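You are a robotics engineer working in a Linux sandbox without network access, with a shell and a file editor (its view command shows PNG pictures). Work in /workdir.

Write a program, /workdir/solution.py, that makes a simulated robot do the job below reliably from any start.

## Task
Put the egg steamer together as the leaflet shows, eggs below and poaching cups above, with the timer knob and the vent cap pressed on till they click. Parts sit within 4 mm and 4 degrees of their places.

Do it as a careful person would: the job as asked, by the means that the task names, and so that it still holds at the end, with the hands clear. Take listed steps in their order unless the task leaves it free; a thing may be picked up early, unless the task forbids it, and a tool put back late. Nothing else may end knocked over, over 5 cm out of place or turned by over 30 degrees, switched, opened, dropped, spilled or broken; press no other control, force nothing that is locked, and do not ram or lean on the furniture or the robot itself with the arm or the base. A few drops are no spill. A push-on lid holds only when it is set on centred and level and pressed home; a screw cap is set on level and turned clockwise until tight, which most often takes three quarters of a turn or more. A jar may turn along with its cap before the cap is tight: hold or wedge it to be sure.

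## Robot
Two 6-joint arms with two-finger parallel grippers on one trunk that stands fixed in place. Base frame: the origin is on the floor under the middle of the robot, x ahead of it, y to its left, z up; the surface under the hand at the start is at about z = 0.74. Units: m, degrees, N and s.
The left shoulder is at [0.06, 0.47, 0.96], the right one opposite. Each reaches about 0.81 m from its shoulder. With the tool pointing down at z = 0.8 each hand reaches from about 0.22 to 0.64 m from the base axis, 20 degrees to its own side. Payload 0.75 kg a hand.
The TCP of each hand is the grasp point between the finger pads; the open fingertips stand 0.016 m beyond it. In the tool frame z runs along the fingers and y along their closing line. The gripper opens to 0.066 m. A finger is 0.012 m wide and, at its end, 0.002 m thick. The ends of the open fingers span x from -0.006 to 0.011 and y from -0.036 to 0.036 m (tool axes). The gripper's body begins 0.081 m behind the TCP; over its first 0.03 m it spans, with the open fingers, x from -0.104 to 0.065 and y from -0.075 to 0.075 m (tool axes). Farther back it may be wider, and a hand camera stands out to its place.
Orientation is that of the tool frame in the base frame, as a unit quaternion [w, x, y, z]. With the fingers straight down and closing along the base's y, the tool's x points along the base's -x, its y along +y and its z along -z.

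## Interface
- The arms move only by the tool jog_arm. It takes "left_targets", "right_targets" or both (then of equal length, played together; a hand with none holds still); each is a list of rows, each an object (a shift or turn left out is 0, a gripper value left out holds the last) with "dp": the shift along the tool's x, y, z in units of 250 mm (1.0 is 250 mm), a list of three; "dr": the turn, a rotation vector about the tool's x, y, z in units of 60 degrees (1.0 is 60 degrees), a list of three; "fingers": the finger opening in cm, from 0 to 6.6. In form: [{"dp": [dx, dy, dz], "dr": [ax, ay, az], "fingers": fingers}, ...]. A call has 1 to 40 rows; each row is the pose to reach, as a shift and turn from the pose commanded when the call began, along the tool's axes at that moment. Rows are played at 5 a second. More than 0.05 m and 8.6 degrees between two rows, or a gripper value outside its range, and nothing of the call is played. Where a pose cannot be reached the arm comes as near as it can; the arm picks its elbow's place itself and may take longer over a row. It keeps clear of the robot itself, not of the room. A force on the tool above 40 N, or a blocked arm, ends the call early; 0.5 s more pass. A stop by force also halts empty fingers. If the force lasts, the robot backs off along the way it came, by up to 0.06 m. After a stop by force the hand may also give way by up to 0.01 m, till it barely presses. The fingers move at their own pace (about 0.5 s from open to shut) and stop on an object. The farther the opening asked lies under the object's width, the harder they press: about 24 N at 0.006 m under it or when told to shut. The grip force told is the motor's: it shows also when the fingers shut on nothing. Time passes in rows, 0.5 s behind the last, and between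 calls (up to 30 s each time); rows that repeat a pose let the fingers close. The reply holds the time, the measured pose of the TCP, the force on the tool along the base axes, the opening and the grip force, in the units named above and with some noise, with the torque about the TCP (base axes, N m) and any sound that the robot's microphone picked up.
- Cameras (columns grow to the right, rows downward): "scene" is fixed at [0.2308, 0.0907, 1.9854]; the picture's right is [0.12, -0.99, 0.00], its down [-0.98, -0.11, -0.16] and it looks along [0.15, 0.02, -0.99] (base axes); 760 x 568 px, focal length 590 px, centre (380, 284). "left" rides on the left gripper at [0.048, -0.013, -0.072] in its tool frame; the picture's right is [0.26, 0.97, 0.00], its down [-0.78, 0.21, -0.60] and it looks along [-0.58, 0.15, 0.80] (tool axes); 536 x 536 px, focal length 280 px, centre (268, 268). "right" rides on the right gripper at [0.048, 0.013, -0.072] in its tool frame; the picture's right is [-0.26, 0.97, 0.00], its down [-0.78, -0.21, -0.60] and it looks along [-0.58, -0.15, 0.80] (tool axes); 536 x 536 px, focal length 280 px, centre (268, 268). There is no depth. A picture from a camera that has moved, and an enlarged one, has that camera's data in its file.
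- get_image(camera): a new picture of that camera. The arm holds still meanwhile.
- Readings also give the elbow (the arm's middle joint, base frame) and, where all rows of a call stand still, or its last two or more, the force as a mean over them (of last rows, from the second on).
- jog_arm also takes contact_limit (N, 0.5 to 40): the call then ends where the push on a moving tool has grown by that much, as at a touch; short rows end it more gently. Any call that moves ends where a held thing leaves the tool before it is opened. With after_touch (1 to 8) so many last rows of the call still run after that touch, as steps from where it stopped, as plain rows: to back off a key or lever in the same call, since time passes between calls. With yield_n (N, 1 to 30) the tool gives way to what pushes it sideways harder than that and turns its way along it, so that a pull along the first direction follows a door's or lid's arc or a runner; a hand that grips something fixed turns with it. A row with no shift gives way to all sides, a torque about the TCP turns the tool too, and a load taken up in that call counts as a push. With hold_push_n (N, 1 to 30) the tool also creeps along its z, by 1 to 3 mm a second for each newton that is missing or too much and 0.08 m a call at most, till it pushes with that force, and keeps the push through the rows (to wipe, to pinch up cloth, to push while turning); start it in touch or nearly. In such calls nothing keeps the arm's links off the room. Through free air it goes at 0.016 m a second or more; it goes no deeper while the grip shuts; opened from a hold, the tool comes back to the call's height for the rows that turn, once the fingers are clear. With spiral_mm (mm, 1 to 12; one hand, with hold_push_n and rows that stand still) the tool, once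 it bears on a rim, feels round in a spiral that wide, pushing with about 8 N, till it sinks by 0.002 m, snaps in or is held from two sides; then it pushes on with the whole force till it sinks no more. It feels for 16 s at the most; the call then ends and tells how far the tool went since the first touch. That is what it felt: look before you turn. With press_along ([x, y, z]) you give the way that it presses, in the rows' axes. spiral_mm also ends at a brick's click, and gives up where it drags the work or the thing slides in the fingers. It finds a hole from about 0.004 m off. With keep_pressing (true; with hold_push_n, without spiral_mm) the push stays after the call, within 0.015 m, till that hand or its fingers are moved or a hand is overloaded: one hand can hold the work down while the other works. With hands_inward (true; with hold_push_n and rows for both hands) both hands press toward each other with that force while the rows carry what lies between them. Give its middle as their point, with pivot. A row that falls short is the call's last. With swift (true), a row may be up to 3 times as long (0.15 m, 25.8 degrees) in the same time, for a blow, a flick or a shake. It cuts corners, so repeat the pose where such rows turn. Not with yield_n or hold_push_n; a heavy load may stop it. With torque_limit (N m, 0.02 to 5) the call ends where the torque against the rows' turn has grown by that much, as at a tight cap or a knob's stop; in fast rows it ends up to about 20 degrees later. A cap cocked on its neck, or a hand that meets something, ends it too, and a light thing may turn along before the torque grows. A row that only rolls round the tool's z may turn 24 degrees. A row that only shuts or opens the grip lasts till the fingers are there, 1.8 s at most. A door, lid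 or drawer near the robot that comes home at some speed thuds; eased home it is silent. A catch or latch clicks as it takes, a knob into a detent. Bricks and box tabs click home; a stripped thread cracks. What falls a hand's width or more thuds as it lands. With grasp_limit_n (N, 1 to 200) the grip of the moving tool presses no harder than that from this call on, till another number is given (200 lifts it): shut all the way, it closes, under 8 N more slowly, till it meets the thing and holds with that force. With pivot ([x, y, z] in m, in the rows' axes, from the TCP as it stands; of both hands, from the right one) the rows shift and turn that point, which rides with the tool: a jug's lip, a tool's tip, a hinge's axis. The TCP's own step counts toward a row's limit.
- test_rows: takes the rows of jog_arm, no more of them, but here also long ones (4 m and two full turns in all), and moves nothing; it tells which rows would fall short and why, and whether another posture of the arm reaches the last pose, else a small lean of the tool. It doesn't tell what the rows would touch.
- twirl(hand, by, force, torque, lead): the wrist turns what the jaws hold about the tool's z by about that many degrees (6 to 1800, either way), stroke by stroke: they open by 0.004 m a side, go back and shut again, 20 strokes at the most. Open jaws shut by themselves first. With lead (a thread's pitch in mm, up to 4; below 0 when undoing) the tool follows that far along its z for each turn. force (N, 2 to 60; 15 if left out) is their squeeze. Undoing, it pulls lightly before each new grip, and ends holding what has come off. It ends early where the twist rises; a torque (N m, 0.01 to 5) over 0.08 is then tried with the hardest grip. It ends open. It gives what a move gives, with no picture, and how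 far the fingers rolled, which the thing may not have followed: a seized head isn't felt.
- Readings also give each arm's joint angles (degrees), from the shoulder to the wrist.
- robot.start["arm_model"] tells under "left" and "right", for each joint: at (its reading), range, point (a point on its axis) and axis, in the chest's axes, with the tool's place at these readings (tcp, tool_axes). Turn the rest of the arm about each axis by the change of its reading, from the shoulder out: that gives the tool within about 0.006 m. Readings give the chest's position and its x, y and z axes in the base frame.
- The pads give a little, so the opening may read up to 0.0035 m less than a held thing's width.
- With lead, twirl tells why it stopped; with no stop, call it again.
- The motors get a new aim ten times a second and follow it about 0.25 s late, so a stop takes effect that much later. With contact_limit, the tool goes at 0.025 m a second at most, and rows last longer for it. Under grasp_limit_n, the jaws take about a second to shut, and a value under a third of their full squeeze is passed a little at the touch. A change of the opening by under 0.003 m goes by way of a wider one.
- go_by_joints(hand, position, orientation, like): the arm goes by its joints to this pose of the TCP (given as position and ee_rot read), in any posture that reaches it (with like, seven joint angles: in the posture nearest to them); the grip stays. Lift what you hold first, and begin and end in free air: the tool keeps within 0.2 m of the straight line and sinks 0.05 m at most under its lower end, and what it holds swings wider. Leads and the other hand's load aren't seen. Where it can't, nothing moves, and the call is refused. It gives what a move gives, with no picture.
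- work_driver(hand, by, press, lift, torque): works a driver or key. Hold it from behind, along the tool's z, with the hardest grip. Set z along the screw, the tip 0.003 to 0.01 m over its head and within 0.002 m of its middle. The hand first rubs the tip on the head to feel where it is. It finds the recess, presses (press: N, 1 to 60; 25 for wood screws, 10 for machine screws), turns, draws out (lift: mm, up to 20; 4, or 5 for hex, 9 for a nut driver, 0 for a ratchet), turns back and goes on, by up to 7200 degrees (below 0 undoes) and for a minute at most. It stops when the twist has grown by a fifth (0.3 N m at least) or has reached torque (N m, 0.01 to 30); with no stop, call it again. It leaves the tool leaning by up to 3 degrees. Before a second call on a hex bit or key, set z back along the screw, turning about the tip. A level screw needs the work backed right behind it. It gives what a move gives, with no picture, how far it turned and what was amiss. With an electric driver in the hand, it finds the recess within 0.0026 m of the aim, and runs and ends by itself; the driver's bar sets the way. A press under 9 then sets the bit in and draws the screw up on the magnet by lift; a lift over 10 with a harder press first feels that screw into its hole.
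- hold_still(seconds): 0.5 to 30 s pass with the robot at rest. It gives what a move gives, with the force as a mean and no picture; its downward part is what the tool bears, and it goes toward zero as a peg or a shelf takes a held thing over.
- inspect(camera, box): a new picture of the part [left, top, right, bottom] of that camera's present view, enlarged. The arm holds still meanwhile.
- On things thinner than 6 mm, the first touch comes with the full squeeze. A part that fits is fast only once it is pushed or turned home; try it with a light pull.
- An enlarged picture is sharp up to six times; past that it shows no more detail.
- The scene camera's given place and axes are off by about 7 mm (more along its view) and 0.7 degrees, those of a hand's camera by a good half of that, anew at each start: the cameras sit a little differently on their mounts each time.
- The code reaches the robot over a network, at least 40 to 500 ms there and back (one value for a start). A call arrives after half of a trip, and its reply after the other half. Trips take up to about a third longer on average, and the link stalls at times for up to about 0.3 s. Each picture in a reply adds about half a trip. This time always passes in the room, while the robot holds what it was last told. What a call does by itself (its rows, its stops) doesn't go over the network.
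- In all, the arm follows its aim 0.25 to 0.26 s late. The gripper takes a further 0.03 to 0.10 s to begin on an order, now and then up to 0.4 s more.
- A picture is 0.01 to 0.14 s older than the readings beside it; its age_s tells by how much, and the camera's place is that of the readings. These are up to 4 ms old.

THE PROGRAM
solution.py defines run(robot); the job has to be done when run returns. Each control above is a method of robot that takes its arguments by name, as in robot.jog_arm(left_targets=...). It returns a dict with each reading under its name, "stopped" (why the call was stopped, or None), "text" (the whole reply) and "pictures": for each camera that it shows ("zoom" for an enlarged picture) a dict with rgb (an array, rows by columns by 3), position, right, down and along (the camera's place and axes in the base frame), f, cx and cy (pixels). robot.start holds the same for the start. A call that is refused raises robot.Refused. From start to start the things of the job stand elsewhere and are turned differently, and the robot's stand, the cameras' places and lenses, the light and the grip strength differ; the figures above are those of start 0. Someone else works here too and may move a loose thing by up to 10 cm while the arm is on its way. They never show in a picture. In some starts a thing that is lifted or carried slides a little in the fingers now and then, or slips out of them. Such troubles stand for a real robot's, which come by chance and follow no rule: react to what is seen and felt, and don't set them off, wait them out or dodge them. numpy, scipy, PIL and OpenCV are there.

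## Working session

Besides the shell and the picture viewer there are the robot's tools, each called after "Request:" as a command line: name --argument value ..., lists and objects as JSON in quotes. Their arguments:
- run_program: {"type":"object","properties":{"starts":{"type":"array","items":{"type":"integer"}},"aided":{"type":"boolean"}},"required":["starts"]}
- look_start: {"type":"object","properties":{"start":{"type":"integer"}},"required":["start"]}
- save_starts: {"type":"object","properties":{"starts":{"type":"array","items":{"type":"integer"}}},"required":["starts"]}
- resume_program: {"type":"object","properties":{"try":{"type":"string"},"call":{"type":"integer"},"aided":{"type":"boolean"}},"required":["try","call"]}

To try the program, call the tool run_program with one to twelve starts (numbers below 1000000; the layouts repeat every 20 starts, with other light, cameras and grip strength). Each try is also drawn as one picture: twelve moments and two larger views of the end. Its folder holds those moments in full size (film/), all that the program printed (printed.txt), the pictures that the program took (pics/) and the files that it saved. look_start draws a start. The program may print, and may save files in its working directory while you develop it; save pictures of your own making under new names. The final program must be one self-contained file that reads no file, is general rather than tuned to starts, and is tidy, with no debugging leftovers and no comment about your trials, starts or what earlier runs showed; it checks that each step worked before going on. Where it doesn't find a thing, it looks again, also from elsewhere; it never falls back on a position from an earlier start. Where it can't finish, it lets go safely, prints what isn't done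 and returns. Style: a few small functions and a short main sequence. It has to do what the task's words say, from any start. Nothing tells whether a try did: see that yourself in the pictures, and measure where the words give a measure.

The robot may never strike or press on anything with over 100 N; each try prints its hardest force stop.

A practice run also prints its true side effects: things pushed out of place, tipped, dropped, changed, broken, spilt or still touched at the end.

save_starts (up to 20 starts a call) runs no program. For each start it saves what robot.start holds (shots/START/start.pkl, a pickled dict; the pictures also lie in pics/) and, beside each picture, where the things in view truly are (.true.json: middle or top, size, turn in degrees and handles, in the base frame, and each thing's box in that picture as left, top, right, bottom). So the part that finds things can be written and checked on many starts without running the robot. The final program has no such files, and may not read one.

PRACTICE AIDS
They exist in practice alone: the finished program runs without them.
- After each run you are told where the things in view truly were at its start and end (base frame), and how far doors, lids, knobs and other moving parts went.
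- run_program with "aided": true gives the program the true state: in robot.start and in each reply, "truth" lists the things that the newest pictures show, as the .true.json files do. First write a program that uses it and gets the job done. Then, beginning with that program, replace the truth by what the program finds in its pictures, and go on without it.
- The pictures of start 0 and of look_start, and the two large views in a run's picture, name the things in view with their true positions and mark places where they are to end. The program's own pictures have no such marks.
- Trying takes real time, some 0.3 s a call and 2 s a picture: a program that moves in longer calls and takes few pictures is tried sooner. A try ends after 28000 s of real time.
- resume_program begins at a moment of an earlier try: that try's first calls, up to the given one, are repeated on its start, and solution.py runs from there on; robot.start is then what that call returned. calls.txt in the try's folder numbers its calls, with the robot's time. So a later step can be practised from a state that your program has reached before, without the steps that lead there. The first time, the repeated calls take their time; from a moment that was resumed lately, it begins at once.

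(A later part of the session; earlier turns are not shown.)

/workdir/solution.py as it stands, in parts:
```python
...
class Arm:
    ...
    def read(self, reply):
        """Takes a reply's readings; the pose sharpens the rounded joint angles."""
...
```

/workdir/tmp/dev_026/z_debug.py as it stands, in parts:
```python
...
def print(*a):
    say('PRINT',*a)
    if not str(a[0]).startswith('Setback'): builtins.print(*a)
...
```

Request:
resume_program --try "027_start120" --call 1011 --aided true

```text
start 120: the program ran to its end; ended at 2152 s after 3 calls; force stops 0; side effects: none; picture: runs/030_start120/film.png
truly, at the start (base frame, m): steamer base middle [0.621, 0.115, 0.772], turned -94.0 degrees; egg rack middle [0.356, 0.384, 0.781], turned -88.0 degrees; brown egg middle [0.474, 0.18, 0.767], turned -81.0 degrees; brown egg middle [0.422, 0.189, 0.781], turned -90.0 degrees; brown egg middle [0.507, 0.098, 0.76], turned 64.0 degrees; brown egg middle [0.559, -0.09, 0.76], turned 134.0 degrees; brown egg middle [0.481, -0.13, 0.76], turned 13.0 degrees; steam ring middle [0.606, 0.51, 0.78], turned 96.0 degrees; poaching tier middle [0.394, -0.291, 0.778], turned -84.0 degrees; poaching cup middle [0.339, 0.269, 0.765], turned -2.0 degrees; poaching cup middle [0.354, 0.177, 0.765], turned -90.0 degrees; poaching cup middle [0.354, 0.099, 0.765], turned -90.0 degrees; poaching cup middle [0.304, 0.028, 0.76], turned 140.0 degrees; domed lid middle [0.618, -0.376, 0.796], turned -102.0 degrees; water beaker middle [0.505, -0.038, 0.758], turned -70.0 degrees; vent cap middle [0.586, -0.129, 0.748], turned 77.0 degrees
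truly, at the end (base frame, m): steamer base middle [0.621, 0.115, 0.772], turned -94.0 degrees; egg rack middle [0.625, 0.149, 0.811], turned -166.0 degrees; brown egg middle [0.675, 0.146, 0.814], turned 90.0 degrees; brown egg middle [0.637, 0.101, 0.815], turned 76.0 degrees; brown egg middle [0.583, 0.123, 0.815], turned 30.0 degrees; brown egg middle [0.587, 0.181, 0.815], turned 78.0 degrees; brown egg middle [0.644, 0.196, 0.815], turned 94.0 degrees; steam ring middle [0.624, 0.15, 0.828], turned 110.0 degrees; poaching tier middle [0.624, 0.15, 0.879], turned -5.0 degrees; poaching cup middle [0.576, 0.153, 0.877], turned -60.0 degrees; poaching cup middle [0.627, 0.2, 0.877], turned -148.0 degrees; poaching cup middle [0.674, 0.145, 0.877], turned -130.0 degrees; poaching cup middle [0.621, 0.1, 0.877], turned -35.0 degrees; domed lid middle [0.624, 0.151, 0.908], turned -61.0 degrees; water beaker middle [0.647, 0.02, 0.792], turned -7.0 degrees; vent cap middle [0.624, 0.151, 0.955], turned 134.0 degrees
brown egg [583. 123. 815.] tilt 1 yaw 30.0
brown egg [587. 181. 815.] tilt 1 yaw 78.0
brown egg [637. 101. 815.] tilt 0 yaw 76.0
brown egg [644. 196. 815.] tilt 1 yaw 94.0
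brown egg [675. 146. 814.] tilt 2 yaw 90.0
domed lid [624. 151. 908.] tilt 0 yaw -61.0
egg rack [625. 149. 811.] tilt 0 yaw -166.0
poaching cup [576. 153. 877.] tilt 0 yaw -60.0
poaching cup [621. 100. 877.] tilt 0 yaw -35.0
poaching cup [627. 200. 877.] tilt 0 yaw -148.0
poaching cup [674. 145. 877.] tilt 0 yaw -130.0
poaching tier [624. 150. 879.] tilt 0 yaw -5.0
steam ring [624. 150. 828.] tilt 0 yaw 110.0
steamer base [621. 115. 772.] tilt 0 yaw -94.0
vent cap [624. 151. 955.] tilt 0 yaw 134.0
water beaker [647.  20. 792.] tilt 0 yaw -7.0
```

```bash
cd /workdir; cp tmp/sol_026.py solution.py; cmp solution.py runs/027_start120/solution.py && echo "final program restored"; python3 -c "import ast;ast.parse(open('solution.py').read());print('parses')"; wc -l solution.py; tail -8 solution.py
```

```text
final program restored
parses
2085 solution.py

def run(robot):
    bench, to_do = Bench(robot), list(SEATS)
    if succeeds(prepare, bench):
        succeeds(secure_eggs, bench)
        while to_do and succeeds(assemble, bench, to_do[0]):
            to_do.pop(0)
    print(f"Not done: {', '.join(to_do)}." if to_do else "The steamer is assembled.")
```

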